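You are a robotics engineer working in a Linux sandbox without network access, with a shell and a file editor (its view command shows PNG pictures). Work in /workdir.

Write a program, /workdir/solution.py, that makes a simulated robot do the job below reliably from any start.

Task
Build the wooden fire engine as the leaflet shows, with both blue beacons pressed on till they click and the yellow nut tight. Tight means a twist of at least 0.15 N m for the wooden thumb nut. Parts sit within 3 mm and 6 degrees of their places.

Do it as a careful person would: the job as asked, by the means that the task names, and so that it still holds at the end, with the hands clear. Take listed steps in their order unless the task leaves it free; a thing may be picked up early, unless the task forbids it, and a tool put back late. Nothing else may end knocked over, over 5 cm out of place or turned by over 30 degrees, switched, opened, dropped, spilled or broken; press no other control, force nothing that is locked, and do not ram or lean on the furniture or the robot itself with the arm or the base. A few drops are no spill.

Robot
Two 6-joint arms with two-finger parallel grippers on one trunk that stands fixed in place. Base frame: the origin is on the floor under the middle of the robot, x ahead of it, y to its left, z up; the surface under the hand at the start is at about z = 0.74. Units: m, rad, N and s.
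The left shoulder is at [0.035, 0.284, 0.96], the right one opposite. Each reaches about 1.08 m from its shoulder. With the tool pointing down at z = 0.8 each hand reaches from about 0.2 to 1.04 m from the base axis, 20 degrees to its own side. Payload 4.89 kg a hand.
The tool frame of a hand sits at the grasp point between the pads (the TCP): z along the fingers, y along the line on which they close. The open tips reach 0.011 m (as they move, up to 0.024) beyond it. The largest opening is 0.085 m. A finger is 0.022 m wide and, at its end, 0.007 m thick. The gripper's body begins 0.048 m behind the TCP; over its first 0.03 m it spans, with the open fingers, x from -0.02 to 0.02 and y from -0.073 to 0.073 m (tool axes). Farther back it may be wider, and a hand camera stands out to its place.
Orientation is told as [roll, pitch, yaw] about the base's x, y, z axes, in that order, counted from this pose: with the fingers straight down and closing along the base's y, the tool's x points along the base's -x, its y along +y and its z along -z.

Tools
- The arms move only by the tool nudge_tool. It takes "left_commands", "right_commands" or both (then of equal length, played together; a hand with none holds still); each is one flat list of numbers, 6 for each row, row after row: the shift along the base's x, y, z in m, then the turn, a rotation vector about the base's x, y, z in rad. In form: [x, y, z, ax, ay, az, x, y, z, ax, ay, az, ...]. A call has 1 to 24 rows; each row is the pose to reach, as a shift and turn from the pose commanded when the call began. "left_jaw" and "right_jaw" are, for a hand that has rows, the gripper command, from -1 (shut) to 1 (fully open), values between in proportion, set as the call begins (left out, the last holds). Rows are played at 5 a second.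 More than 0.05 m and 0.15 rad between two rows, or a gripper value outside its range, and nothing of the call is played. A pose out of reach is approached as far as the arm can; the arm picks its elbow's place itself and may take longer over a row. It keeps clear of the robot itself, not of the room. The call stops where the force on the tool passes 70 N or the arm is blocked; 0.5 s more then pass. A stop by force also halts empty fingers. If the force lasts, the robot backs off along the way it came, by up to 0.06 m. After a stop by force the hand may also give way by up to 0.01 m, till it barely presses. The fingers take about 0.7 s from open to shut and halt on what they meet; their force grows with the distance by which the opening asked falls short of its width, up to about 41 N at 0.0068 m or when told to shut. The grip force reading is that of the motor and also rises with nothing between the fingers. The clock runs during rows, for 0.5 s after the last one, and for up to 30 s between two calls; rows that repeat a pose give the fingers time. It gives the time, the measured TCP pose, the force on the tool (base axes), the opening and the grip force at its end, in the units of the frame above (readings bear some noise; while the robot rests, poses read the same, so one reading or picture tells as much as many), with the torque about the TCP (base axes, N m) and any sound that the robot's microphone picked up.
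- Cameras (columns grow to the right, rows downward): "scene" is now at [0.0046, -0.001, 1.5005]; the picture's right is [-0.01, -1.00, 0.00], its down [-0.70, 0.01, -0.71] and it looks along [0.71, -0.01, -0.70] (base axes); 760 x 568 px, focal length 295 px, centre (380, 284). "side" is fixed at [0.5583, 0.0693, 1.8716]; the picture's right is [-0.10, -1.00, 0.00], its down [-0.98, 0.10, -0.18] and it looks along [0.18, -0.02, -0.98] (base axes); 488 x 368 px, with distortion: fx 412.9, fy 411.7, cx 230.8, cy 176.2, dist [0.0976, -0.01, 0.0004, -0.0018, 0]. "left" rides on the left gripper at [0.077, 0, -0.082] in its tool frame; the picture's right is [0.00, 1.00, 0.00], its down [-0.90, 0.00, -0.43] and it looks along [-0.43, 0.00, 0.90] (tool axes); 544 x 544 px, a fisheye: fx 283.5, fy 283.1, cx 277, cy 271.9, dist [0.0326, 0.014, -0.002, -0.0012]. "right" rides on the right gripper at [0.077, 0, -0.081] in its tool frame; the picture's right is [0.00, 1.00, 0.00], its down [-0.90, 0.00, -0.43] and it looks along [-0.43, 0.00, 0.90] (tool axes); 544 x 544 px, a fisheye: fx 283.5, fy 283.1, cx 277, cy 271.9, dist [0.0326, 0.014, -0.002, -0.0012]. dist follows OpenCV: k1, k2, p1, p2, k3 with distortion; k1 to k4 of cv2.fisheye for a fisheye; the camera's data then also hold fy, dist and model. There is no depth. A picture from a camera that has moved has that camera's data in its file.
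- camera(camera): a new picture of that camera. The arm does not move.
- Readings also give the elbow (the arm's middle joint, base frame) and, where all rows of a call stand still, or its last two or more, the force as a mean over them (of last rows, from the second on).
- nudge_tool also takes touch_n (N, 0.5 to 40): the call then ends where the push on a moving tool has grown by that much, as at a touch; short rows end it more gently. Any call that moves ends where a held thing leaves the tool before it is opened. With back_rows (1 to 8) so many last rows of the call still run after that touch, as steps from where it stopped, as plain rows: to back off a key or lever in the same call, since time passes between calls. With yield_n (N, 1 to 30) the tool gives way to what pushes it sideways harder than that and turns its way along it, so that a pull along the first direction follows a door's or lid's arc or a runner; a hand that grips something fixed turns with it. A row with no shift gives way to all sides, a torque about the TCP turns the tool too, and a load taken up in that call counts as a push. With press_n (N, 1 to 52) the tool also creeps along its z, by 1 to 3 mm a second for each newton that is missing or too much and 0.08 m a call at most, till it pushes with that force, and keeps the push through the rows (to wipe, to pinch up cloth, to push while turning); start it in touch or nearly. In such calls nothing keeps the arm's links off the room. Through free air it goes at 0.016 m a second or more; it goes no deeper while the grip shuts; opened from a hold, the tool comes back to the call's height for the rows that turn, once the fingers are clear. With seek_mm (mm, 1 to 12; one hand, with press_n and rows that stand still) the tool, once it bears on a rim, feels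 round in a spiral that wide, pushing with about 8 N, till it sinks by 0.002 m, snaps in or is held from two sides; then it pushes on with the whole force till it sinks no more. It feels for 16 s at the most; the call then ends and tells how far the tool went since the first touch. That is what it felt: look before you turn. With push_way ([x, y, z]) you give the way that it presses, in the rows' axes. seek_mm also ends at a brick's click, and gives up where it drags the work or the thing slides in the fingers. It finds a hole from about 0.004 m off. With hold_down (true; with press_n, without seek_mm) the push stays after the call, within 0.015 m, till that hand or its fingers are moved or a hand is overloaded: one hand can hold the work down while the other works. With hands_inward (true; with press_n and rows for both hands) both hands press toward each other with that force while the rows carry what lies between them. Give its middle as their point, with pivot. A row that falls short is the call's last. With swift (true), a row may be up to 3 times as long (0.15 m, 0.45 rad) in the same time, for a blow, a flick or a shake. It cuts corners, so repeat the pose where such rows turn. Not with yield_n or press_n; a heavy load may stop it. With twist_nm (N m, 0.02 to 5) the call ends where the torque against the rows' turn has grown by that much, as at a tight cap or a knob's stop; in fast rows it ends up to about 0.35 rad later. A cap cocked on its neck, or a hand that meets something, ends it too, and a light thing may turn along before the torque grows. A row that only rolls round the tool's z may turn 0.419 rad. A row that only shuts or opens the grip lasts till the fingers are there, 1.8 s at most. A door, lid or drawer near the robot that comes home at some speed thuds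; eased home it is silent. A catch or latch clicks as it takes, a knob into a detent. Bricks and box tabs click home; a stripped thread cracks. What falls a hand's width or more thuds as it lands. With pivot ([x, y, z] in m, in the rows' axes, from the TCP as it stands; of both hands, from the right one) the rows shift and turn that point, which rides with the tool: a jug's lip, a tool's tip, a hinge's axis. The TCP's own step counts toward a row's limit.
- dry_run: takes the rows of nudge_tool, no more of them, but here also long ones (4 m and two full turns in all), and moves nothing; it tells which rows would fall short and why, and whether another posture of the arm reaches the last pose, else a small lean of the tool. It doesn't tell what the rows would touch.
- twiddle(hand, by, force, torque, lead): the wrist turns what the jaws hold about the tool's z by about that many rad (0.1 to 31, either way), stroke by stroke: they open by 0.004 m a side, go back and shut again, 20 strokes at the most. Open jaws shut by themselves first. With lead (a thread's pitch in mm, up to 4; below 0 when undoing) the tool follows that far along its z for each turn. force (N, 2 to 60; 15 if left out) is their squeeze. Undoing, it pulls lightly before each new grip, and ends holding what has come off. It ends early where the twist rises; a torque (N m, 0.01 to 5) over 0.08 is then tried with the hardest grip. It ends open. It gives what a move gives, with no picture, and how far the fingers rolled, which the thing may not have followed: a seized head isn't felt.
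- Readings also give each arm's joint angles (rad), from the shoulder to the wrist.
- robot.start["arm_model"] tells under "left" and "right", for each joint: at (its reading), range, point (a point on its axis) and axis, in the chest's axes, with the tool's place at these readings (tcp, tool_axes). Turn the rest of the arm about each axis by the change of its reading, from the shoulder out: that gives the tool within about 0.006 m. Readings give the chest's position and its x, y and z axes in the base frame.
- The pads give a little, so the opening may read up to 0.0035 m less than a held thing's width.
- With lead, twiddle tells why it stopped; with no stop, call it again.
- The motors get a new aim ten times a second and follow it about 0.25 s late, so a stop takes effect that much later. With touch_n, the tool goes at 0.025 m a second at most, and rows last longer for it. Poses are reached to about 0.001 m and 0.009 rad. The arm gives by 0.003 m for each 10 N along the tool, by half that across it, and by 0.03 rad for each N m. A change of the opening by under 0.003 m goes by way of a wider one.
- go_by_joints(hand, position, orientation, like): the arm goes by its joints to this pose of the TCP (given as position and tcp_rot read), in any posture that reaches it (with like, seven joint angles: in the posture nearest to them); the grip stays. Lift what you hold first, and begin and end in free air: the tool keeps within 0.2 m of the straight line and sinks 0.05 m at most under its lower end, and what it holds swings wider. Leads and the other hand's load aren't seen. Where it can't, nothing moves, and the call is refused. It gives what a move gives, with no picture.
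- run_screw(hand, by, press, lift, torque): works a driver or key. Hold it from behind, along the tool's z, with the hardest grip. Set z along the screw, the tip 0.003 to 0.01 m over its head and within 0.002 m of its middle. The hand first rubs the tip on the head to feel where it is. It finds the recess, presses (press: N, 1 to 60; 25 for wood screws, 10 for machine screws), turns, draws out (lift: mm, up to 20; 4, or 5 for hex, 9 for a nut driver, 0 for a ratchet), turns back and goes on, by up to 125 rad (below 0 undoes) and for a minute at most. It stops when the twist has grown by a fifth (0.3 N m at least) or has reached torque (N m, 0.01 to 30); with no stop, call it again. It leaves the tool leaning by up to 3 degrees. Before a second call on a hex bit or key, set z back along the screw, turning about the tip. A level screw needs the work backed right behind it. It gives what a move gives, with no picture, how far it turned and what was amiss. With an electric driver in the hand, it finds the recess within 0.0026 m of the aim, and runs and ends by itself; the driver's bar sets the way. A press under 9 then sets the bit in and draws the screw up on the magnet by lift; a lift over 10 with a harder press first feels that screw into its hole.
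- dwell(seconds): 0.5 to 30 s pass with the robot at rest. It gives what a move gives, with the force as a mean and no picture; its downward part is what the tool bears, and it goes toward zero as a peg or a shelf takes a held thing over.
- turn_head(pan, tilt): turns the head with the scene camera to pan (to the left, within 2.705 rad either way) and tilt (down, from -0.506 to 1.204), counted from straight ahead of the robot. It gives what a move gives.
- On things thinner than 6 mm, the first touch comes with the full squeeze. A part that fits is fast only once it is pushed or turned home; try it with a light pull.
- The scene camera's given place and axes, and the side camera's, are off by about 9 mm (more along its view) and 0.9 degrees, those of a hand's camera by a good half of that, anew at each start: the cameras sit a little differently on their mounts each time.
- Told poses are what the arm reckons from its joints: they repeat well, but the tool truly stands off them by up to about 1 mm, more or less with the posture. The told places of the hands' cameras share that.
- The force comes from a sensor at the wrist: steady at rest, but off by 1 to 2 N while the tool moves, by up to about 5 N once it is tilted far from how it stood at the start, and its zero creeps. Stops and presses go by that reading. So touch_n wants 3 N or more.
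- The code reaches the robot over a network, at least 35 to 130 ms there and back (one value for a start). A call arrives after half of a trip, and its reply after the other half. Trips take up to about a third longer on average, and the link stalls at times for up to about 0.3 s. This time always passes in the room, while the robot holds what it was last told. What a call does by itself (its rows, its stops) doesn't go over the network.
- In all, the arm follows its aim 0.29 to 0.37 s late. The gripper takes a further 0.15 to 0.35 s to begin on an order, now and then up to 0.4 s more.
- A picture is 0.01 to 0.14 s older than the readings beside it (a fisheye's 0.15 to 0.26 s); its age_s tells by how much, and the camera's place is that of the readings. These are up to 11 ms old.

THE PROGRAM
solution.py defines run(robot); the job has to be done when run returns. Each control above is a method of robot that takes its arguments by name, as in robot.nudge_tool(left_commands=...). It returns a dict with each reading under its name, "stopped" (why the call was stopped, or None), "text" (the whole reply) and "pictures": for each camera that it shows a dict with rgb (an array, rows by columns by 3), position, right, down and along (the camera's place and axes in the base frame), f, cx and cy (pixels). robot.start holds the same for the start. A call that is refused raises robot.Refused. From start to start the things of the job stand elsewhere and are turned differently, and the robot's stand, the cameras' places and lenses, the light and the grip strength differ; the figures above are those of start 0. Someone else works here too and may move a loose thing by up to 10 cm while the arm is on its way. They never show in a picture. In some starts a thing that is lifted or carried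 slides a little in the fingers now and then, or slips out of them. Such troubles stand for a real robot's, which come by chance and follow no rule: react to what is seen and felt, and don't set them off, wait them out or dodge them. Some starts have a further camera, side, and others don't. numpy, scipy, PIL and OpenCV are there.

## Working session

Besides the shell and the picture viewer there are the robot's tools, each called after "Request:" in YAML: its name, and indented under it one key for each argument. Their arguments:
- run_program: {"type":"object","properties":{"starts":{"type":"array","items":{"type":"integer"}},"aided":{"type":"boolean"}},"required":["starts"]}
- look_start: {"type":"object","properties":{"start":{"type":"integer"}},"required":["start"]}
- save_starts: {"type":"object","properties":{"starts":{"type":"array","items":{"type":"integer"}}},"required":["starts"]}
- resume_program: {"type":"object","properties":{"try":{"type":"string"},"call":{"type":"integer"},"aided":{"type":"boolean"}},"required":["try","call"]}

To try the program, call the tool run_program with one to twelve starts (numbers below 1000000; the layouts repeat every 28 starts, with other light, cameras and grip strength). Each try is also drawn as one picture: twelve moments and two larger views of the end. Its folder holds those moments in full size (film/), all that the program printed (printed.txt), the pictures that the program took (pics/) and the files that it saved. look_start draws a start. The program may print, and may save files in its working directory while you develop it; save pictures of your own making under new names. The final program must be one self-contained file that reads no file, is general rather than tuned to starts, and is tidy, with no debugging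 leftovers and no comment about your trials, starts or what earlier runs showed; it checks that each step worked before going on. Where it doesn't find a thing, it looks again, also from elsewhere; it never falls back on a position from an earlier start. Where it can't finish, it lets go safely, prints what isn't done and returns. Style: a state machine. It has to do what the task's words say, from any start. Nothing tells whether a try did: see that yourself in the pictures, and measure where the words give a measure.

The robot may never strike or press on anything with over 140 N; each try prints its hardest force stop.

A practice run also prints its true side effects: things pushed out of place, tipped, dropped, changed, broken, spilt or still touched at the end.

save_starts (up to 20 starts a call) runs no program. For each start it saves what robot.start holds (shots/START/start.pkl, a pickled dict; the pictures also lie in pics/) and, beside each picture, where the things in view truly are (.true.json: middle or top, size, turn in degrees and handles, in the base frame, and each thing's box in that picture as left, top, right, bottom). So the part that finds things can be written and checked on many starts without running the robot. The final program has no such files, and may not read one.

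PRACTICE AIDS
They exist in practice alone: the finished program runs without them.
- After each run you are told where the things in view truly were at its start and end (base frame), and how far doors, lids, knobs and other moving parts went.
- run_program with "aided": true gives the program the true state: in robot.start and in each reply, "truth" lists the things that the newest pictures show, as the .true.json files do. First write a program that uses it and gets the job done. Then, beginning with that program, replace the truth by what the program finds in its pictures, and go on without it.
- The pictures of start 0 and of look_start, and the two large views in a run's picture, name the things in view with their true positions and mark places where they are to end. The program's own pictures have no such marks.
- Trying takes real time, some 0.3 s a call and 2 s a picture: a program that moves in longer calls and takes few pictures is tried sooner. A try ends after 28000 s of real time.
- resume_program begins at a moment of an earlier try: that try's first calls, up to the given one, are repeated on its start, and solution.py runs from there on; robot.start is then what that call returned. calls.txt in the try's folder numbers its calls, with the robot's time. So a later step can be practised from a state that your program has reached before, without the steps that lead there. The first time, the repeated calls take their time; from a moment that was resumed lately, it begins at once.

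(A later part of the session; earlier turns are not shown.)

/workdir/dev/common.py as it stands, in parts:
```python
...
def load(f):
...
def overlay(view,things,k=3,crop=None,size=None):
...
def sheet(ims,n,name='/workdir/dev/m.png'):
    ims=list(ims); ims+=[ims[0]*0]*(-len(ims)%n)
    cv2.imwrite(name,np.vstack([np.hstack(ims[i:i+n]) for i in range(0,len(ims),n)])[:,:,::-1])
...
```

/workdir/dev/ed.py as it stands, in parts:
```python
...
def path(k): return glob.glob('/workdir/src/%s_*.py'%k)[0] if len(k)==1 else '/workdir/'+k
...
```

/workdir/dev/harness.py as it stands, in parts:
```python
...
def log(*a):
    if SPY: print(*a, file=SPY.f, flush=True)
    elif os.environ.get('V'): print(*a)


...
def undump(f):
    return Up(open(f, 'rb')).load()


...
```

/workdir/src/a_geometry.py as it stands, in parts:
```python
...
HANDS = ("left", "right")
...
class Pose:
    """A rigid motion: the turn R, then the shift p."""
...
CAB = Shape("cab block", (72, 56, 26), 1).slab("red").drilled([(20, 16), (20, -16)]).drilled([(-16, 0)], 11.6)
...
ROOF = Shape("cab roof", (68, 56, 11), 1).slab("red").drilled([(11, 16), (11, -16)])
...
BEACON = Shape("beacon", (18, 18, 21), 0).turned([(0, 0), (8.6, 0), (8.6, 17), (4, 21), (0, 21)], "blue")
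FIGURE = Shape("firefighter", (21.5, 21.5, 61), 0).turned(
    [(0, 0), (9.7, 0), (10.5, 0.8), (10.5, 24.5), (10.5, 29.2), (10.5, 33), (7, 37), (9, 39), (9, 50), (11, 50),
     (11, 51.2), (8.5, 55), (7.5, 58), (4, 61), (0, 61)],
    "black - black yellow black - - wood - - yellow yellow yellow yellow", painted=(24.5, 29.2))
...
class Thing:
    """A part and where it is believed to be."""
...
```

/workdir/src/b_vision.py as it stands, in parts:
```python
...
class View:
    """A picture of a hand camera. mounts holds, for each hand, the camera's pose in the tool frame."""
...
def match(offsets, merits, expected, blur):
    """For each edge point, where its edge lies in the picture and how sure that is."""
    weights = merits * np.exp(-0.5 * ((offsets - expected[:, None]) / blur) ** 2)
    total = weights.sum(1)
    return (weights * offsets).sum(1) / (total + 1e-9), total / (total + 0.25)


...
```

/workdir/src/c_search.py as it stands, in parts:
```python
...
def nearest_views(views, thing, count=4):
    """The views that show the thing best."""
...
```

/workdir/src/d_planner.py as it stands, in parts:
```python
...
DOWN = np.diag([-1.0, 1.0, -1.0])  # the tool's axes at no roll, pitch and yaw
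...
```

Request:
run_program:
  starts: [158,159,160,161,162,163]
  aided: true

```text
start 158: the program ran to its end; ended at 663 s after 266 calls; force stops 0; side effects: none; picture: runs/024_start158/film.png
truly, at the start (base frame, m): fire engine chassis middle [0.894, -0.106, 0.808], turned -95.0 degrees; cab block middle [0.727, 0.327, 0.753], turned -103.0 degrees; cab wall middle [0.671, 0.104, 0.759], turned 88.0 degrees; cab roof middle [0.867, 0.12, 0.745], turned 111.0 degrees; firefighter figure middle [0.81, -0.071, 0.77], turned 99.0 degrees; firefighter figure middle [0.624, -0.004, 0.77], turned -148.0 degrees; water tank block middle [0.821, -0.506, 0.758], turned 166.0 degrees; locker block middle [0.97, -0.182, 0.758], turned 68.0 degrees; deck board middle [0.708, -0.277, 0.745], turned -100.0 degrees; ladder rest middle [0.773, 0.228, 0.747], turned -28.0 degrees; turntable ring middle [0.88, -0.322, 0.747], turned 35.0 degrees; toy ladder middle [0.711, -0.117, 0.746], turned 130.0 degrees; hose reel middle [1.003, -0.41, 0.753], turned -162.0 degrees; blue beacon middle [0.647, 0.227, 0.75], turned 158.0 degrees; blue beacon middle [0.968, 0.238, 0.75], turned -46.0 degrees; wooden thumb nut middle [0.916, 0.227, 0.748], turned 128.0 degrees
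truly, at the end (base frame, m): fire engine chassis middle [0.894, -0.106, 0.808], turned -95.0 degrees; cab block middle [0.836, 0.157, 0.762], turned -107.0 degrees; cab wall middle [0.671, 0.104, 0.759], turned 88.0 degrees; cab roof middle [0.867, 0.12, 0.746], turned 111.0 degrees; firefighter figure middle [0.81, -0.071, 0.77], turned 99.0 degrees; firefighter figure middle [0.624, -0.004, 0.77], turned -148.0 degrees; water tank block middle [0.821, -0.506, 0.758], turned 166.0 degrees; locker block middle [0.97, -0.182, 0.758], turned 68.0 degrees; deck board middle [0.708, -0.277, 0.745], turned -100.0 degrees; ladder rest middle [0.773, 0.228, 0.747], turned -28.0 degrees; turntable ring middle [0.88, -0.322, 0.747], turned 35.0 degrees; toy ladder middle [0.711, -0.117, 0.746], turned 130.0 degrees; hose reel middle [1.003, -0.41, 0.753], turned -162.0 degrees; blue beacon middle [0.647, 0.227, 0.75], turned 158.0 degrees; blue beacon middle [0.968, 0.238, 0.75], turned -46.0 degrees; wooden thumb nut middle [0.916, 0.227, 0.748], turned 128.0 degrees
DROP cab block [-269  -89   49] -> [([-260, -81, 21], 12)] #55
step 1: the cab block slipped out of the fingers
step 1: the cab block isn't to be seen
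step 1: the cab block isn't on its seat
step 1: the cab block isn't to be seen
step 1: the cab block isn't on its seat
step 1: the cab block isn't to be seen
step 1: the cab block isn't on its seat
step 1: the cab block isn't to be seen
step 1: the cab block isn't on its seat
Not in place: cab block, firefighter, cab wall, cab roof, beacon, beacon, water tank, locker, deck board, ladder rest, turntable ring, ladder, nut, hose reel, firefighter
missing['cab block'] missing['cab block'] missing['cab block'] missing['cab block'] missing['cab block'] missing['cab block'] missing['cab block'] missing['cab block'] VERDICT mm,tilt,yaw [433.1  12.  154. ] unseen 0 cpu 83

start 159: the program ran to its end; ended at 1014 s after 430 calls; force stops 0; side effects: none; picture: runs/024_start159/film.png
truly, at the start (base frame, m): fire engine chassis middle [0.865, -0.12, 0.808], turned -90.0 degrees; cab block middle [0.676, 0.059, 0.753], turned -102.0 degrees; cab wall middle [0.96, 0.297, 0.759], turned 118.0 degrees; cab roof middle [0.853, 0.24, 0.745], turned 174.0 degrees; firefighter figure middle [1.009, -0.1, 0.77], turned -156.0 degrees; firefighter figure middle [0.629, -0.208, 0.77], turned -137.0 degrees; water tank block middle [0.971, -0.279, 0.758], turned -114.0 degrees; locker block middle [0.726, -0.416, 0.758], turned 17.0 degrees; deck board middle [0.935, -0.451, 0.745], turned -101.0 degrees; ladder rest middle [0.838, 0.169, 0.747], turned -92.0 degrees; turntable ring middle [0.674, -0.284, 0.747], turned -10.0 degrees; toy ladder middle [0.777, -0.05, 0.746], turned 176.0 degrees; hose reel middle [0.742, -0.256, 0.753], turned -109.0 degrees; blue beacon middle [0.793, -0.138, 0.75], turned -45.0 degrees; blue beacon middle [0.835,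 0.364, 0.75], turned 59.0 degrees; wooden thumb nut middle [0.796, 0.031, 0.748], turned 1.0 degrees
truly, at the end (base frame, m): fire engine chassis middle [0.865, -0.119, 0.808], turned -90.0 degrees; cab block middle [0.865, -0.011, 0.789], turned -90.0 degrees; cab wall middle [0.865, -0.031, 0.821], turned -90.0 degrees; cab roof middle [0.723, -0.04, 0.757], turned 119.0 degrees; firefighter figure middle [1.009, -0.1, 0.77], turned -156.0 degrees; firefighter figure middle [0.865, 0.005, 0.806], turned -138.0 degrees; water tank block middle [0.971, -0.279, 0.758], turned -114.0 degrees; locker block middle [0.726, -0.416, 0.758], turned 17.0 degrees; deck board middle [0.935, -0.451, 0.745], turned -101.0 degrees; ladder rest middle [0.836, 0.17, 0.747], turned -92.0 degrees; turntable ring middle [0.674, -0.284, 0.747], turned -10.0 degrees; toy ladder middle [0.772, -0.053, 0.746], turned 179.0 degrees; hose reel middle [0.742, -0.256, 0.753], turned -109.0 degrees; blue beacon middle [0.793, -0.138, 0.75], turned -45.0 degrees; blue beacon middle [0.835, 0.364, 0.75], turned 59.0 degrees; wooden thumb nut middle [0.796, 0.031, 0.748], turned 1.0 degrees
DROP cab block [-179 -170   43] -> [([-176, -160, 12], 0)] #55
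step 1: the cab block slipped out of the fingers
DROP cab wall [-131    0  140] -> [([-257, 5, 15], 90)] #136
step 3: the cab wall slipped out of the fingers
step 3: the cab wall isn't on its seat
DROP cab roof [-126  -56  135] -> [([-82, -141, 16], 180)] #218
step 4: the cab roof slipped out of the fingers
step 4: the cab roof isn't to be seen
step 4: the cab roof isn't on its seat
step 4: the cab roof isn't to be seen
step 4: the cab roof isn't on its seat
step 4: the cab roof isn't to be seen
step 4: the cab roof isn't on its seat
step 4: the cab roof isn't to be seen
step 4: the cab roof isn't on its seat
Not in place: cab roof, beacon, beacon, water tank, locker, deck board, ladder rest, turntable ring, ladder, nut, hose reel, firefighter
1:0 2:0 >wall 3:0 missing['cab roof'] missing['cab roof'] missing['cab roof'] missing['cab roof'] missing['cab roof'] missing['cab roof'] missing['cab roof'] missing['cab roof'] VERDICT mm,tilt,yaw [338.2 180.  151. ] unseen 0 cpu 73

start 160: the program ran to its end; ended at 686 s after 266 calls; force stops 0; side effects: none; picture: runs/024_start160/film.png
truly, at the start (base frame, m): fire engine chassis middle [0.865, -0.12, 0.808], turned -90.0 degrees; cab block middle [0.718, 0.149, 0.753], turned -15.0 degrees; cab wall middle [1.054, 0.154, 0.759], turned 32.0 degrees; cab roof middle [0.823, 0.142, 0.745], turned 178.0 degrees; firefighter figure middle [0.927, -0.082, 0.77], turned -139.0 degrees; firefighter figure middle [0.737, 0.047, 0.77], turned 129.0 degrees; water tank block middle [0.958, -0.161, 0.758], turned -104.0 degrees; locker block middle [0.723, -0.398, 0.758], turned 151.0 degrees; deck board middle [0.886, -0.485, 0.745], turned 78.0 degrees; ladder rest middle [0.93, 0.124, 0.747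], turned -122.0 degrees; turntable ring middle [0.943, -0.283, 0.747], turned 74.0 degrees; toy ladder middle [0.703, -0.112, 0.746], turned 14.0 degrees; hose reel middle [0.722, -0.534, 0.753], turned -3.0 degrees; blue beacon middle [0.77, 0.227, 0.75], turned 158.0 degrees; blue beacon middle [0.791, -0.044, 0.75], turned -101.0 degrees; wooden thumb nut middle [0.696, 0.25, 0.748], turned -69.0 degrees
truly, at the end (base frame, m): fire engine chassis middle [0.865, -0.119, 0.808], turned -90.0 degrees; cab block middle [0.69, -0.097, 0.765], turned -59.0 degrees; cab wall middle [1.054, 0.154, 0.759], turned 32.0 degrees; cab roof middle [0.823, 0.142, 0.745], turned 178.0 degrees; firefighter figure middle [0.927, -0.082, 0.77], turned -139.0 degrees; firefighter figure middle [0.737, 0.047, 0.77], turned 129.0 degrees; water tank block middle [0.958, -0.161, 0.758], turned -104.0 degrees; locker block middle [0.723, -0.398, 0.758], turned 151.0 degrees; deck board middle [0.886, -0.485, 0.745], turned 78.0 degrees; ladder rest middle [0.93, 0.124, 0.747], turned -122.0 degrees; turntable ring middle [0.943, -0.283, 0.747], turned 74.0 degrees; toy ladder middle [0.701, -0.112, 0.746], turned 14.0 degrees; hose reel middle [0.722, -0.534, 0.753], turned -3.0 degrees; blue beacon middle [0.77, 0.227, 0.75], turned 158.0 degrees; blue beacon middle [0.791, -0.044, 0.75], turned -101.0 degrees; wooden thumb nut middle [0.696, 0.25, 0.748], turned -69.0 degrees
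DROP cab block [-84 -33 142] -> [([-26, -174, 24], 180)] #55
step 1: the cab block slipped out of the fingers
step 1: the cab block isn't on its seat
step 1: the cab block isn't to be seen
step 1: the cab block isn't on its seat
step 1: the cab block isn't to be seen
step 1: the cab block isn't on its seat
step 1: the cab block isn't to be seen
step 1: the cab block isn't on its seat
step 1: the cab block isn't to be seen
Not in place: cab block, firefighter, cab wall, cab roof, beacon, beacon, water tank, locker, deck board, ladder rest, turntable ring, ladder, nut, hose reel, firefighter
missing['cab block', 'ladder'] missing['cab block', 'ladder'] missing['cab block', 'ladder'] missing['cab block', 'ladder'] missing['cab block', 'ladder'] missing['cab block', 'ladder'] missing['cab block', 'ladder'] missing['cab block', 'ladder'] VERDICT mm,tilt,yaw [474.6 180.   92. ] unseen 0 cpu 109

start 161: the program ran to its end; ended at 1047 s after 417 calls; force stops 0; side effects: none; picture: runs/024_start161/film.png
truly, at the start (base frame, m): fire engine chassis middle [0.865, -0.119, 0.808], turned -90.0 degrees; cab block middle [0.646, 0.163, 0.753], turned 33.0 degrees; cab wall middle [0.927, 0.303, 0.759], turned -140.0 degrees; cab roof middle [0.889, 0.128, 0.745], turned -82.0 degrees; firefighter figure middle [0.857, 0.225, 0.77], turned 145.0 degrees; firefighter figure middle [0.886, -0.527, 0.77], turned 8.0 degrees; water tank block middle [0.766, -0.143, 0.758], turned 177.0 degrees; locker block middle [0.647, -0.324, 0.758], turned -97.0 degrees; deck board middle [0.674, -0.513, 0.745], turned 56.0 degrees; ladder rest middle [0.765, 0.23, 0.747], turned -22.0 degrees; turntable ring middle [0.853, -0.38, 0.747], turned -24.0 degrees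; toy ladder middle [0.642, -0.049, 0.746], turned -102.0 degrees; hose reel middle [0.722, -0.245, 0.753], turned 114.0 degrees; blue beacon middle [0.928, 0.036, 0.75], turned 145.0 degrees; blue beacon middle [0.809, 0.086, 0.75], turned -163.0 degrees; wooden thumb nut middle [0.958, -0.165, 0.748], turned 77.0 degrees
truly, at the end (base frame, m): fire engine chassis middle [0.865, -0.123, 0.808], turned -90.0 degrees; cab block middle [0.865, -0.015, 0.789], turned -90.0 degrees; cab wall middle [0.865, -0.036, 0.821], turned 89.0 degrees; cab roof middle [0.865, -0.024, 0.845], turned -90.0 degrees; firefighter figure middle [0.865, 0.0, 0.806], turned 145.0 degrees; firefighter figure middle [0.886, -0.527, 0.77], turned 8.0 degrees; water tank block middle [0.766, -0.143, 0.758], turned 177.0 degrees; locker block middle [0.647, -0.324, 0.758], turned -97.0 degrees; deck board middle [0.674, -0.513, 0.745], turned 56.0 degrees; ladder rest middle [0.765, 0.23, 0.747], turned -22.0 degrees; turntable ring middle [0.853, -0.38, 0.747], turned -24.0 degrees; toy ladder middle [0.642, -0.049, 0.746], turned -102.0 degrees; hose reel middle [0.722, -0.245, 0.753], turned 114.0 degrees; blue beacon middle [0.881, -0.036, 0.862], turned 160.0 degrees; blue beacon middle [0.819, -0.05, 0.749], turned -32.0 degrees; wooden thumb nut middle [0.958, -0.165, 0.748], turned 77.0 degrees
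DROP cab block [-169  -32   57] -> [([-154, -46, 30], 60)] #57
step 1: the cab block slipped out of the fingers
step 1: the cab block has shifted
DROP cab wall [-296   37   51] -> [([-306, 110, 18], 0)] #191
step 3: the cab wall slipped out of the fingers
step 5: the beacon isn't where it was
DROP beacon [-102  -61  131] -> [([-77, -46, 8], 94), ([-164, 62, 9], 0)] #290
step 5: the beacon slipped out of the fingers
step 5: the beacon isn't on its seat
step 6: no hand gets at the beacon
step 6: no hand gets at the beacon
step 6: no hand gets at the beacon
step 6: no hand gets at the beacon
step 6: no hand gets at the beacon
step 6: no hand gets at the beacon
step 6: no hand gets at the beacon
step 6: no hand gets at the beacon
step 6: no hand gets at the beacon
Not in place: beacon, water tank, locker, deck board, ladder rest, turntable ring, ladder, nut, hose reel, firefighter
missing['cab block'] >block >block 1:0 2:0 3:-0 4:-0 5:0 VERDICT mm,tilt,yaw [432.2   0.   87. ] unseen 0 cpu 131

start 162: the program ran to its end; ended at 1299 s after 545 calls; force stops 0; side effects: fe light1 on the floor; picture: runs/024_start162/film.png
truly, at the start (base frame, m): fire engine chassis middle [0.865, 0.03, 0.808], turned -90.0 degrees; cab block middle [0.969, 0.115, 0.753], turned -41.0 degrees; cab wall middle [0.779, 0.018, 0.759], turned 134.0 degrees; cab roof middle [0.766, 0.187, 0.745], turned -66.0 degrees; firefighter figure middle [0.958, 0.218, 0.77], turned -38.0 degrees; firefighter figure middle [0.658, -0.076, 0.77], turned 74.0 degrees; water tank block middle [0.868, -0.412, 0.758], turned -13.0 degrees; locker block middle [0.749, -0.301, 0.758], turned 62.0 degrees; deck board middle [0.939, -0.274, 0.745], turned 177.0 degrees; ladder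 rest middle [0.783, -0.063, 0.747], turned 9.0 degrees; turntable ring middle [0.856, -0.172, 0.747], turned 148.0 degrees; toy ladder middle [0.692, -0.209, 0.746], turned -4.0 degrees; hose reel middle [0.693, -0.022, 0.753], turned -12.0 degrees; blue beacon middle [0.809, 0.382, 0.75], turned -159.0 degrees; blue beacon middle [0.871, 0.366, 0.75], turned -45.0 degrees; wooden thumb nut middle [1.002, 0.389, 0.748], turned 159.0 degrees
truly, at the end (base frame, m): fire engine chassis middle [0.865, 0.03, 0.808], turned -90.0 degrees; cab block middle [0.865, 0.137, 0.789], turned -90.0 degrees; cab wall middle [0.865, 0.117, 0.821], turned 90.0 degrees; cab roof middle [0.865, 0.129, 0.845], turned -90.0 degrees; firefighter figure middle [0.865, 0.154, 0.806], turned 128.0 degrees; firefighter figure middle [0.668, 0.028, 0.751], turned 58.0 degrees; water tank block middle [0.868, -0.412, 0.758], turned -13.0 degrees; locker block middle [0.749, -0.301, 0.758], turned 62.0 degrees; deck board middle [0.939, -0.274, 0.745], turned 177.0 degrees; ladder rest middle [0.783, -0.063, 0.747], turned 9.0 degrees; turntable ring middle [0.856, -0.172, 0.747], turned 148.0 degrees; toy ladder middle [0.692, -0.209, 0.746], turned -4.0 degrees; hose reel middle [0.693, -0.022, 0.753], turned -12.0 degrees; blue beacon middle [0.881, 0.117, 0.862], turned -159.0 degrees; blue beacon middle [0.316, -0.276, 0.009], turned -91.0 degrees; wooden thumb nut middle [1.002, 0.389, 0.748], turned 159.0 degrees
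DROP cab block [-111   67  111] -> [([-145, 104, 27], 90)] #56
step 1: the cab block slipped out of the fingers
step 1: the cab block isn't on its seat
DROP firefighter [ -97 -105   47] -> [([-3, -197, 10], 90), ([-218, 74, 10], 90)] #144
step 2: the firefighter slipped out of the fingers
DROP beacon [-77   1 140] -> [([-357, -56, 10], 0), ([300, -549, -731], 88)] #262
step 5: the beacon slipped out of the fingers
step 5: the beacon isn't on its seat
step 6: the beacon isn't to be seen
step 6: the beacon isn't on its seat
step 6: the beacon isn't to be seen
step 6: the beacon isn't on its seat
step 6: the beacon isn't to be seen
step 6: the beacon isn't on its seat
step 6: the beacon isn't to be seen
step 6: the beacon isn't on its seat
step 6: the beacon isn't to be seen
Not in place: beacon, water tank, locker, deck board, ladder rest, turntable ring, ladder, nut, hose reel, firefighter
>block >block slid[0 0 0][ 0  0 -1]/180 slid[ 0 -1  0][ 0 -1 -1]/180 1:1 >firefighter 2:2 3:0 4:0 missing['beacon'] missing['beacon'] 5:0 missing['beacon'] missing['beacon'] missing['beacon'] missing['beacon'] missing['beacon'] missing['beacon'] missing['beacon'] missing['beacon'] VERDICT mm,tilt,yaw [468.5 180.   87. ] unseen 0 cpu 107

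start 163: the program ran to its end; ended at 1231 s after 573 calls; force stops 0; side effects: fe mate on the floor; picture: runs/024_start163/film.png
truly, at the start (base frame, m): fire engine chassis middle [0.863, 0.104, 0.808], turned -92.0 degrees; cab block middle [0.986, 0.397, 0.753], turned -45.0 degrees; cab wall middle [0.89, 0.433, 0.759], turned 82.0 degrees; cab roof middle [0.667, 0.438, 0.745], turned -136.0 degrees; firefighter figure middle [0.975, 0.13, 0.77], turned -66.0 degrees; firefighter figure middle [0.611, 0.126, 0.77], turned -51.0 degrees; water tank block middle [0.964, 0.024, 0.758], turned 74.0 degrees; locker block middle [0.8, -0.167, 0.758], turned 85.0 degrees; deck board middle [0.917, -0.25, 0.745], turned 62.0 degrees; ladder rest middle [0.648, 0.277, 0.747], turned -68.0 degrees; turntable ring middle [0.81, 0.092, 0.747], turned -79.0 degrees; toy ladder middle [0.658, -0.051, 0.746], turned -117.0 degrees; hose reel middle [0.767, -0.256, 0.753], turned 42.0 degrees; blue beacon middle [0.753, 0.052, 0.75], turned 157.0 degrees; blue beacon middle [0.803, 0.346, 0.75], turned 142.0 degrees; wooden thumb nut middle [0.683, 0.187, 0.748], turned 62.0 degrees
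truly, at the end (base frame, m): fire engine chassis middle [0.863, 0.102, 0.808], turned -92.0 degrees; cab block middle [0.867, 0.21, 0.789], turned -92.0 degrees; cab wall middle [0.867, 0.19, 0.821], turned 88.0 degrees; cab roof middle [0.866, 0.201, 0.845], turned -92.0 degrees; firefighter figure middle [0.867, 0.225, 0.806], turned -113.0 degrees; firefighter figure middle [1.086, 0.477, 0.011], turned 167.0 degrees; water tank block middle [0.964, 0.024, 0.758], turned 74.0 degrees; locker block middle [0.8, -0.167, 0.758], turned 85.0 degrees; deck board middle [0.917, -0.25, 0.745], turned 62.0 degrees; ladder rest middle [0.648, 0.277, 0.747], turned -68.0 degrees; turntable ring middle [0.81, 0.092, 0.747], turned -79.0 degrees; toy ladder middle [0.658, -0.051, 0.746], turned -117.0 degrees; hose reel middle [0.767, -0.256, 0.753], turned 42.0 degrees; blue beacon middle [0.882, 0.189, 0.862], turned 156.0 degrees; blue beacon middle [0.872, 0.213, 0.861], turned 145.0 degrees; wooden thumb nut middle [0.683, 0.187, 0.748], turned 62.0 degrees
DROP cab block [-233   62   49] -> [([-218, 54, 12], 0)] #56
step 1: the cab block slipped out of the fingers
DROP firefighter [-138  -13   81] -> [([-144, 3, 93], 4), ([-32, 111, 30], 0)] #108
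step 2: the firefighter slipped out of the fingers
step 2: the firefighter isn't on its seat
DROP cab wall [-149    3  115] -> [([-255, -44, 19], 0)] #166
step 3: the cab wall slipped out of the fingers
step 3: the cab wall isn't on its seat
DROP cab roof [-331 -266   50] -> [([-310, -255, 5], 0)] #260
step 4: the cab roof slipped out of the fingers
DROP beacon [-116    3  164] -> [([-115, 3, 120], 0), ([-92, 14, 121], 0)] #371
step 6: the beacon slipped out of the fingers
step 6: the beacon isn't on its seat
step 6: the beacon isn't to be seen
step 6: the beacon isn't on its seat
step 6: the beacon isn't to be seen
step 6: the beacon isn't on its seat
step 6: the beacon isn't to be seen
step 6: the beacon isn't on its seat
step 6: the beacon isn't to be seen
Not in place: beacon, water tank, locker, deck board, ladder rest, turntable ring, ladder, nut, hose reel, firefighter
1:0 2:0 missing['firefighter'] missing['firefighter'] 3:0 missing['firefighter'] missing['firefighter'] 4:0 5:0 missing['beacon', 'firefighter'] missing['beacon', 'firefighter'] missing['beacon', 'firefighter'] missing['beacon', 'firefighter'] missing['beacon', 'firefighter'] missing['beacon', 'firefighter'] missing['beacon', 'firefighter'] missing['beacon', 'firefighter'] VERDICT mm,tilt,yaw [354.7   0.   26. ] unseen 0 cpu 91
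```

```bash
cd /workdir; grep -H "slipped" runs/0{14,15,16,17,18,19,20,21}_*/printed.txt | sed 's/printed.txt://' ; cat dev/common.py dev/ov.py dev/ed.py; ls runs/024_start158 runs/024_start158/pics | head -30; du -sh runs; df -h /workdir | tail -1
```

```text
runs/014_start3/step 1: the cab block slipped out of the fingers
runs/020_start119/step 3: the cab wall slipped out of the fingers
runs/020_start122/step 6: the beacon slipped out of the fingers
runs/021_start145/step 13: the nut slipped out of the fingers
runs/021_start149/step 11: the turntable ring slipped out of the fingers
runs/021_start154/step 1: the cab block slipped out of the fingers
runs/021_start154/step 3: the cab wall slipped out of the fingers
runs/021_start155/step 3: the cab wall slipped out of the fingers
runs/021_start155/step 3: the cab wall slipped out of the fingers
runs/021_start155/step 6: the beacon slipped out of the fingers
import glob,pickle,time,os,sys
os.chdir("/workdir")
for f in sorted(glob.glob('/workdir/src/[a-y]_*.py')): exec(compile(open(f).read(),f,'exec'))
np.set_printoptions(precision=2,suppress=True,linewidth=200)
NAMES={'fire engine chassis':CHASSIS,'cab block':CAB,'cab wall':WALL,'cab roof':ROOF,'firefighter figure':FIGURE,'water tank block':TANK,'locker block':LOCKER,'deck board':DECK,'ladder rest':REST,'turntable ring':RING,'toy ladder':LADDER,'hose reel':REEL,'blue beacon':BEACON,'wooden thumb nut':NUT}
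def truth(T):
    out=[]
    for t in T:
        s=NAMES[t['name']]; P=Pose([*t['centre'][:2],TABLE],spin(np.radians(t['yaw'])))
        if s is CHASSIS: P=P@Pose([0.0035,0,0])
        out.append(Thing(s,P))
    return out
def load(f):
    S=pickle.load(open(f,'rb')); T=S[0]['truth'] if '004' not in f else S[-1]['truth']
    m={h:Pose() for h in HANDS}; V=[]
    for s in S:
        if s['tag']=='leaf': continue
        h=s['cam']; L=s['last']
        tool=Pose(L[h+'_position'],Rotation.from_euler('xyz',L[h+'_tcp_rot']).as_matrix()@np.diag([-1.,1,-1]))
        p=s['pic']
        if not m[h].p.any(): m[h]=tool.inverse()@Pose(p['position'],rotation(rotvec(np.c_[p['right'],p['down'],p['along']])))
        v=View(s['pic'],h,tool,L[h+'_width'],m); v.tag=s['tag']; V.append(v)
    return V,truth(T)
def overlay(view,things,k=3,crop=None,size=None):
    im=cv2.resize(view.rgb,None,fx=k,fy=k,interpolation=cv2.INTER_CUBIC)
    for t in things:
        tr=view.trace(t,view.blockers([o for o in things if o is not t],0.0005))
        for u in tr.pixels: cv2.circle(im,tuple(np.round(((u+.5)*k-.5)*16).astype(int).tolist()),16,(0,255,0),-1,cv2.LINE_AA,4)
    if crop is not None:
        u=(view.project(crop[0])+.5)*k; r=int(crop[1]*283/np.linalg.norm(crop[0]-view.camera.p)*k)
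        im=cv2.getRectSubPix(im,(2*r,2*r),(float(u[0]),float(u[1])))
    return cv2.resize(im,(size,size),interpolation=cv2.INTER_AREA) if size else im
def sheet(ims,n,name='/workdir/dev/m.png'):
    ims=list(ims); ims+=[ims[0]*0]*(-len(ims)%n)
    cv2.imwrite(name,np.vstack([np.hstack(ims[i:i+n]) for i in range(0,len(ims),n)])[:,:,::-1])
def loadcal():
    for f,(m,sl,ps) in pickle.load(open('/workdir/dev/cal.pkl','rb')).items():
        V,T=load(f)
        for h in HANDS: V[0].mounts[h]=Pose(*m[h])
        for v,s in zip(V,sl): v.slack=Pose(*s)
        for t,s in zip(T,ps): t.pose=Pose(*s)
        yield f,V,T
def layout(s):
    import json
    T={}
    for c in ['scene','side','left','right']:
        try: d=json.load(open(f'/workdir/shots/{s}/pics/000_{c}.true.json'))
        except: continue
        for t in d['things']: T[(t['name'],tuple(t['centre']))]=t
    T=truth(T.values()); ch=[t for t in T if t.shape is CHASSIS][0]
    loose=[t for t in T if t is not ch]
    x=max([1.02]+[t.pose.p[0]+t.shape.size[:2].max()/2+.005 for t in loose if abs(t.pose.p[1]-ch.pose.p[1])<.23])
    return ch,loose,[Thing(LEAFLET,Pose([x,ch.pose.p[1],TABLE]))]
def lean_of(g): return int(round(np.degrees(np.arcsin(g.tool.R[2,0]))))
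exec(open('/workdir/dev/harness.py').read())
def kept(pat):
    for f in sorted(glob.glob('/workdir/runs/'+pat+'*.pkl')):
        v,t,o=undump(f); v.rgb=cv2.imdecode(v.rgb,1); yield f[14:],v,t,o
from common import *
ims=[]; n=int(sys.argv[2])
for pat in sys.argv[3:]:
    for f,v,t,o in list(kept(pat))[:n]:
        v.fingers=gripper_solids(.2); im=overlay(v,[t]+o,5,(t.middle,float(sys.argv[1])),450); im=(255*(im/255)**.7).astype(np.uint8); cv2.putText(im,f,(5,20),0,0.5,(255,255,0),1); ims.append(im)
sheet(ims[:8],4)
import glob
def path(k): return glob.glob('/workdir/src/%s_*.py'%k)[0] if len(k)==1 else '/workdir/'+k
def sub(k,a,b):
    s=open(path(k)).read(); assert s.count(a)==1,(k,a,s.count(a)); open(path(k),'w').write(s.replace(a,b))
def span(k,a,b,new):
    """replace from the start of a up to (not including) b"""
    s=open(path(k)).read(); assert s.count(a)==1,(k,a,s.count(a)); i=s.index(a); j=s.index(b,i+1) if b else len(s); open(path(k),'w').write(s[:i]+new+s[j:])
runs/024_start158:
at
calls.txt
film
film.png
log.txt
pics
printed.txt
solution.py
views

runs/024_start158/pics:
000_left.json
000_left.png
000_right.json
000_right.png
000_scene.json
000_scene.png
000_side.json
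000_side.png
004_left.json
004_left.png
006_left.json
006_left.png
009_left.json
009_left.png
011_left.json
011_left.png
014_left.json
014_left.png
2.6G	runs
/dev/vda        252G  4.1G   78G   6% /
```

```bash
cd /workdir; ls runs/024_start158/pics | tail -5; cat runs/024_start158/pics/004_left.json; grep -n -A28 "== RECOVER" runs/024_start158/log.txt | cut -c1-220 | head -60; grep "==" runs/024_start158/log.txt | tail -25
```

```text
304_left.png
306_left.json
306_left.png
308_scene.json
308_scene.png
{"position": [0.6827, 0.5214, 1.0815], "right": [0.0009, 1.0, -0.001], "down": [0.9033, -0.0004, 0.4291], "along": [0.4291, -0.0013, -0.9033], "f": 283.5, "cx": 277.0, "cy": 271.9, "fy": 283.1, "dist": [0.0326, 0.014, -0.002, -0.0012], "model": "fisheye", "age_s": 0.228}67:== RECOVER step 1 cpu 29
68-#56 145.5 l rows6 {'left_jaw': 0.694} [0.8631, 0.1176, 0.8572] [0.002, 0.522, 1.447] M [-1.0, 0.19, -0.11] T [-0.05, -0.17, 0.13] w 0.0718 0.1  
69-SETBACK the cab block slipped out of the fingers
70-== SEARCH step 1 cpu 29
71-#57 151.2 l rows24  [0.8661, 0.1174, 0.9217] [-0.04, 0.136, -0.052] F [0.2, -0.2, -0.1] T [0.0, 0.0, -0.03] w 0.0718 0.0  
72-#58 156.7 l rows24  [0.8698, 0.1174, 0.9261] [0.004, 0.129, -1.992] F [0.0, 0.6, 0.3] T [-0.07, 0.0, -0.04] w 0.0718 0.1  
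73-#59 160.0 l rows13  [0.8722, 0.1172, 0.93] [-0.003, 0.001, -3.141] M [-0.17, 0.29, -0.01] T [-0.03, -0.05, 0.0] w 0.0718 0.0  
74-#60 camera left
75-#61 164.3 l rows17  [0.8631, 0.1263, 0.9306] [0.003, 0.002, -1.573] M [0.02, 0.27, 0.11] T [-0.05, -0.04, -0.03] w 0.0718 0.0  
76-#62 camera left
77-#63 168.5 l rows17  [0.8539, 0.1168, 0.9292] [0.001, -0.002, 0.002] M [-0.11, 0.53, 0.23] T [-0.08, -0.07, 0.0] w 0.0718 0.1  
78-#64 camera left
79-#65 172.8 l rows17  [0.8637, 0.1091, 0.9302] [0.003, -0.002, 1.571] M [-0.19, 0.46, 0.2] T [-0.1, -0.06, 0.0] w 0.0718 0.1  
80-#66 camera left
81-  track cab roof [0.64 0.59] [ 0.01 -0.77 -0.07  0.01  0.03  0.99]
82-  track beacon [0.88 0.83] [ 0.01  0.25 -0.06  0.   -0.   -0.  ]
83-  track beacon [0.87 0.82] [ 0.17 -0.75 -0.03  0.    0.02 -0.  ]
84-  track cab wall [0.89 0.84] [-0.37 -0.58 -0.08 -0.04  0.07  0.7 ]
85-  track firefighter [0.83 0.78] [-0.26 -1.24 -0.43 -0.04 -0.08  0.  ]
86-  track ladder [0.91 0.86] [ 0.39 -0.79 -0.09 -0.53 -0.48  0.66]
87-  track ladder rest [0.82 0.77] [-0.04  0.39 -0.13  0.01  0.01 -4.61]
88-  track firefighter [0.78 0.73] [-1.48 -0.9  -0.35  0.02 -0.01  0.01]
89-  track nut [0.84 0.8 ] [-0.15 -0.54 -0.21  0.02  0.09 -3.05]
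90-  track engine after 0 steps [0.87 0.82] [-0.04 -0.99 -0.1  -0.69  0.29  1.25]
91-missing ['cab block'] [('engine after 0 steps', array([ 894.55, -111.02,  740.06]), -95), ('leaflet', array([1039.59,  -72.  ,  740.  ]), -3), ('carton', array([1187.59,  400.  ,  740.  ]), -2), ('cab roof', array([86
92-== SEARCH step 1 cpu 32
93-#67 180.1 l rows17  [0.7589, 0.5198, 1.0004] [0.0, -0.002, 0.0] M [-0.02, 0.48, 0.17] T [-0.05, -0.03, -0.02] w 0.0718 0.2  
94-#68 camera left
95-#69 183.6 l rows13  [0.7801, 0.3002, 0.9901] [-0.002, 0.003, 1.099] M [-0.28, 0.31, 0.13] T [-0.12, -0.06, 0.0] w 0.0718 0.2  
== SURVEY step 1 cpu 0
== CHOOSE step 1 cpu 26
== APPROACH step 1 cpu 28
== GRASP step 1 cpu 29
== CARRY step 1 cpu 29
== RECOVER step 1 cpu 29
== SEARCH step 1 cpu 29
== SEARCH step 1 cpu 32
== CHOOSE step 1 cpu 41
== CHECK step 1 cpu 41
== SEARCH step 1 cpu 42
== SEARCH step 1 cpu 46
== CHOOSE step 1 cpu 55
== CHECK step 1 cpu 55
== SEARCH step 1 cpu 56
== SEARCH step 1 cpu 59
== CHOOSE step 1 cpu 69
== CHECK step 1 cpu 69
== SEARCH step 1 cpu 69
== SEARCH step 1 cpu 73
== CHOOSE step 1 cpu 82
== CHECK step 1 cpu 82
== FINISH step 1 cpu 83
```

```bash
cd /workdir/dev && cat >> common.py <<'EOF'
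def searches(run):
    """(call, builder, views) for each SEARCH state of a run"""
    import re,json
    from PIL import Image
    d='/workdir/runs/'+run; n=0; last={}; cur=None
    for l in open(d+'/log.txt'):
        if l.startswith('=='):
            if cur and cur[2]: yield cur
            cur=(n,undump(d+'/at/%d.pkl'%n),[]) if 'SEARCH' in l and os.path.exists(d+'/at/%d.pkl'%n) else None
        m=re.match(r'#(\d+) camera (\w+)',l)
        if m:
            n=int(m[1]); h=m[2]
            if cur and h in HANDS:
                p=json.load(open(d+'/pics/%03d_%s.json'%(n,h))); p['rgb']=np.array(Image.open(d+'/pics/%03d_%s.png'%(n,h)).convert('RGB'))
                cur[2].append(View(p,h,*last[h],cur[1].rig.mounts))
            continue
        m=re.match(r'#(\d+) [\d.]+ ([lr]) rows\d+ (?:\{.*?\})? ?(\[.*?\]) (\[.*?\]).* w ([-\d.]+)',l)
        if m:
            n=int(m[1]); last['left' if m[2]=='l' else 'right']=(Pose(eval(m[3]),Rotation.from_euler('xyz',eval(m[4])).as_matrix()@DOWN),float(m[5]))
EOF
cat > cases.py <<'EOF'
from common import *
CASES=[('024_start158',0,CAB,(.836,.157,.762)),('024_start159',218,ROOF,(.723,-.04,.757)),('024_start160',0,CAB,(.69,-.097,.765)),('024_start161',0,CAB,(.819,.031,.770)),
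 ('024_start163',108,FIGURE,(.871,.244,.833)),('024_start163',371,BEACON,(.872,.213,.861)),('024_start161',290,BEACON,(.819,-.05,.749))]
def case(k):
    run,n,shape,c=CASES[k]; S=[]
    for s in searches(run):
        if s[0]>=n: S.append(s)
        if len(S)==2: break
    return S,shape,np.array(c)
if __name__=='__main__':
    ims=[]
    for k in range(len(CASES)):
        S,shape,c=case(k); print(k,[(s[0],len(s[2])) for s in S])
        V=S[0][2]+S[1][2]
        for v in nearest_views(V,Thing(shape,Pose(c)),2): ims.append(overlay(v,[],3,(c,.07),300))
    sheet(ims,6)
EOF
export OMP_NUM_THREADS=1; python cases.py
```

```text
Traceback (most recent call last):
  File "/workdir/dev/cases.py", line 13, in <module>
    S,shape,c=case(k); print(k,[(s[0],len(s[2])) for s in S])
              ~~~~^^^
  File "/workdir/dev/cases.py", line 6, in case
    for s in searches(run):
             ~~~~~~~~^^^^^
  File "/workdir/dev/common.py", line 72, in searches
    p=json.load(open(d+'/pics/%03d_%s.json'%(n,h))); p['rgb']=np.array(Image.open(d+'/pics/%03d_%s.png'%(n,h)).convert('RGB'))
                ~~~~^^^^^^^^^^^^^^^^^^^^^^^^^^^^^^
FileNotFoundError: [Errno 2] No such file or directory: '/workdir/runs/024_start158/pics/060_left.json'
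```

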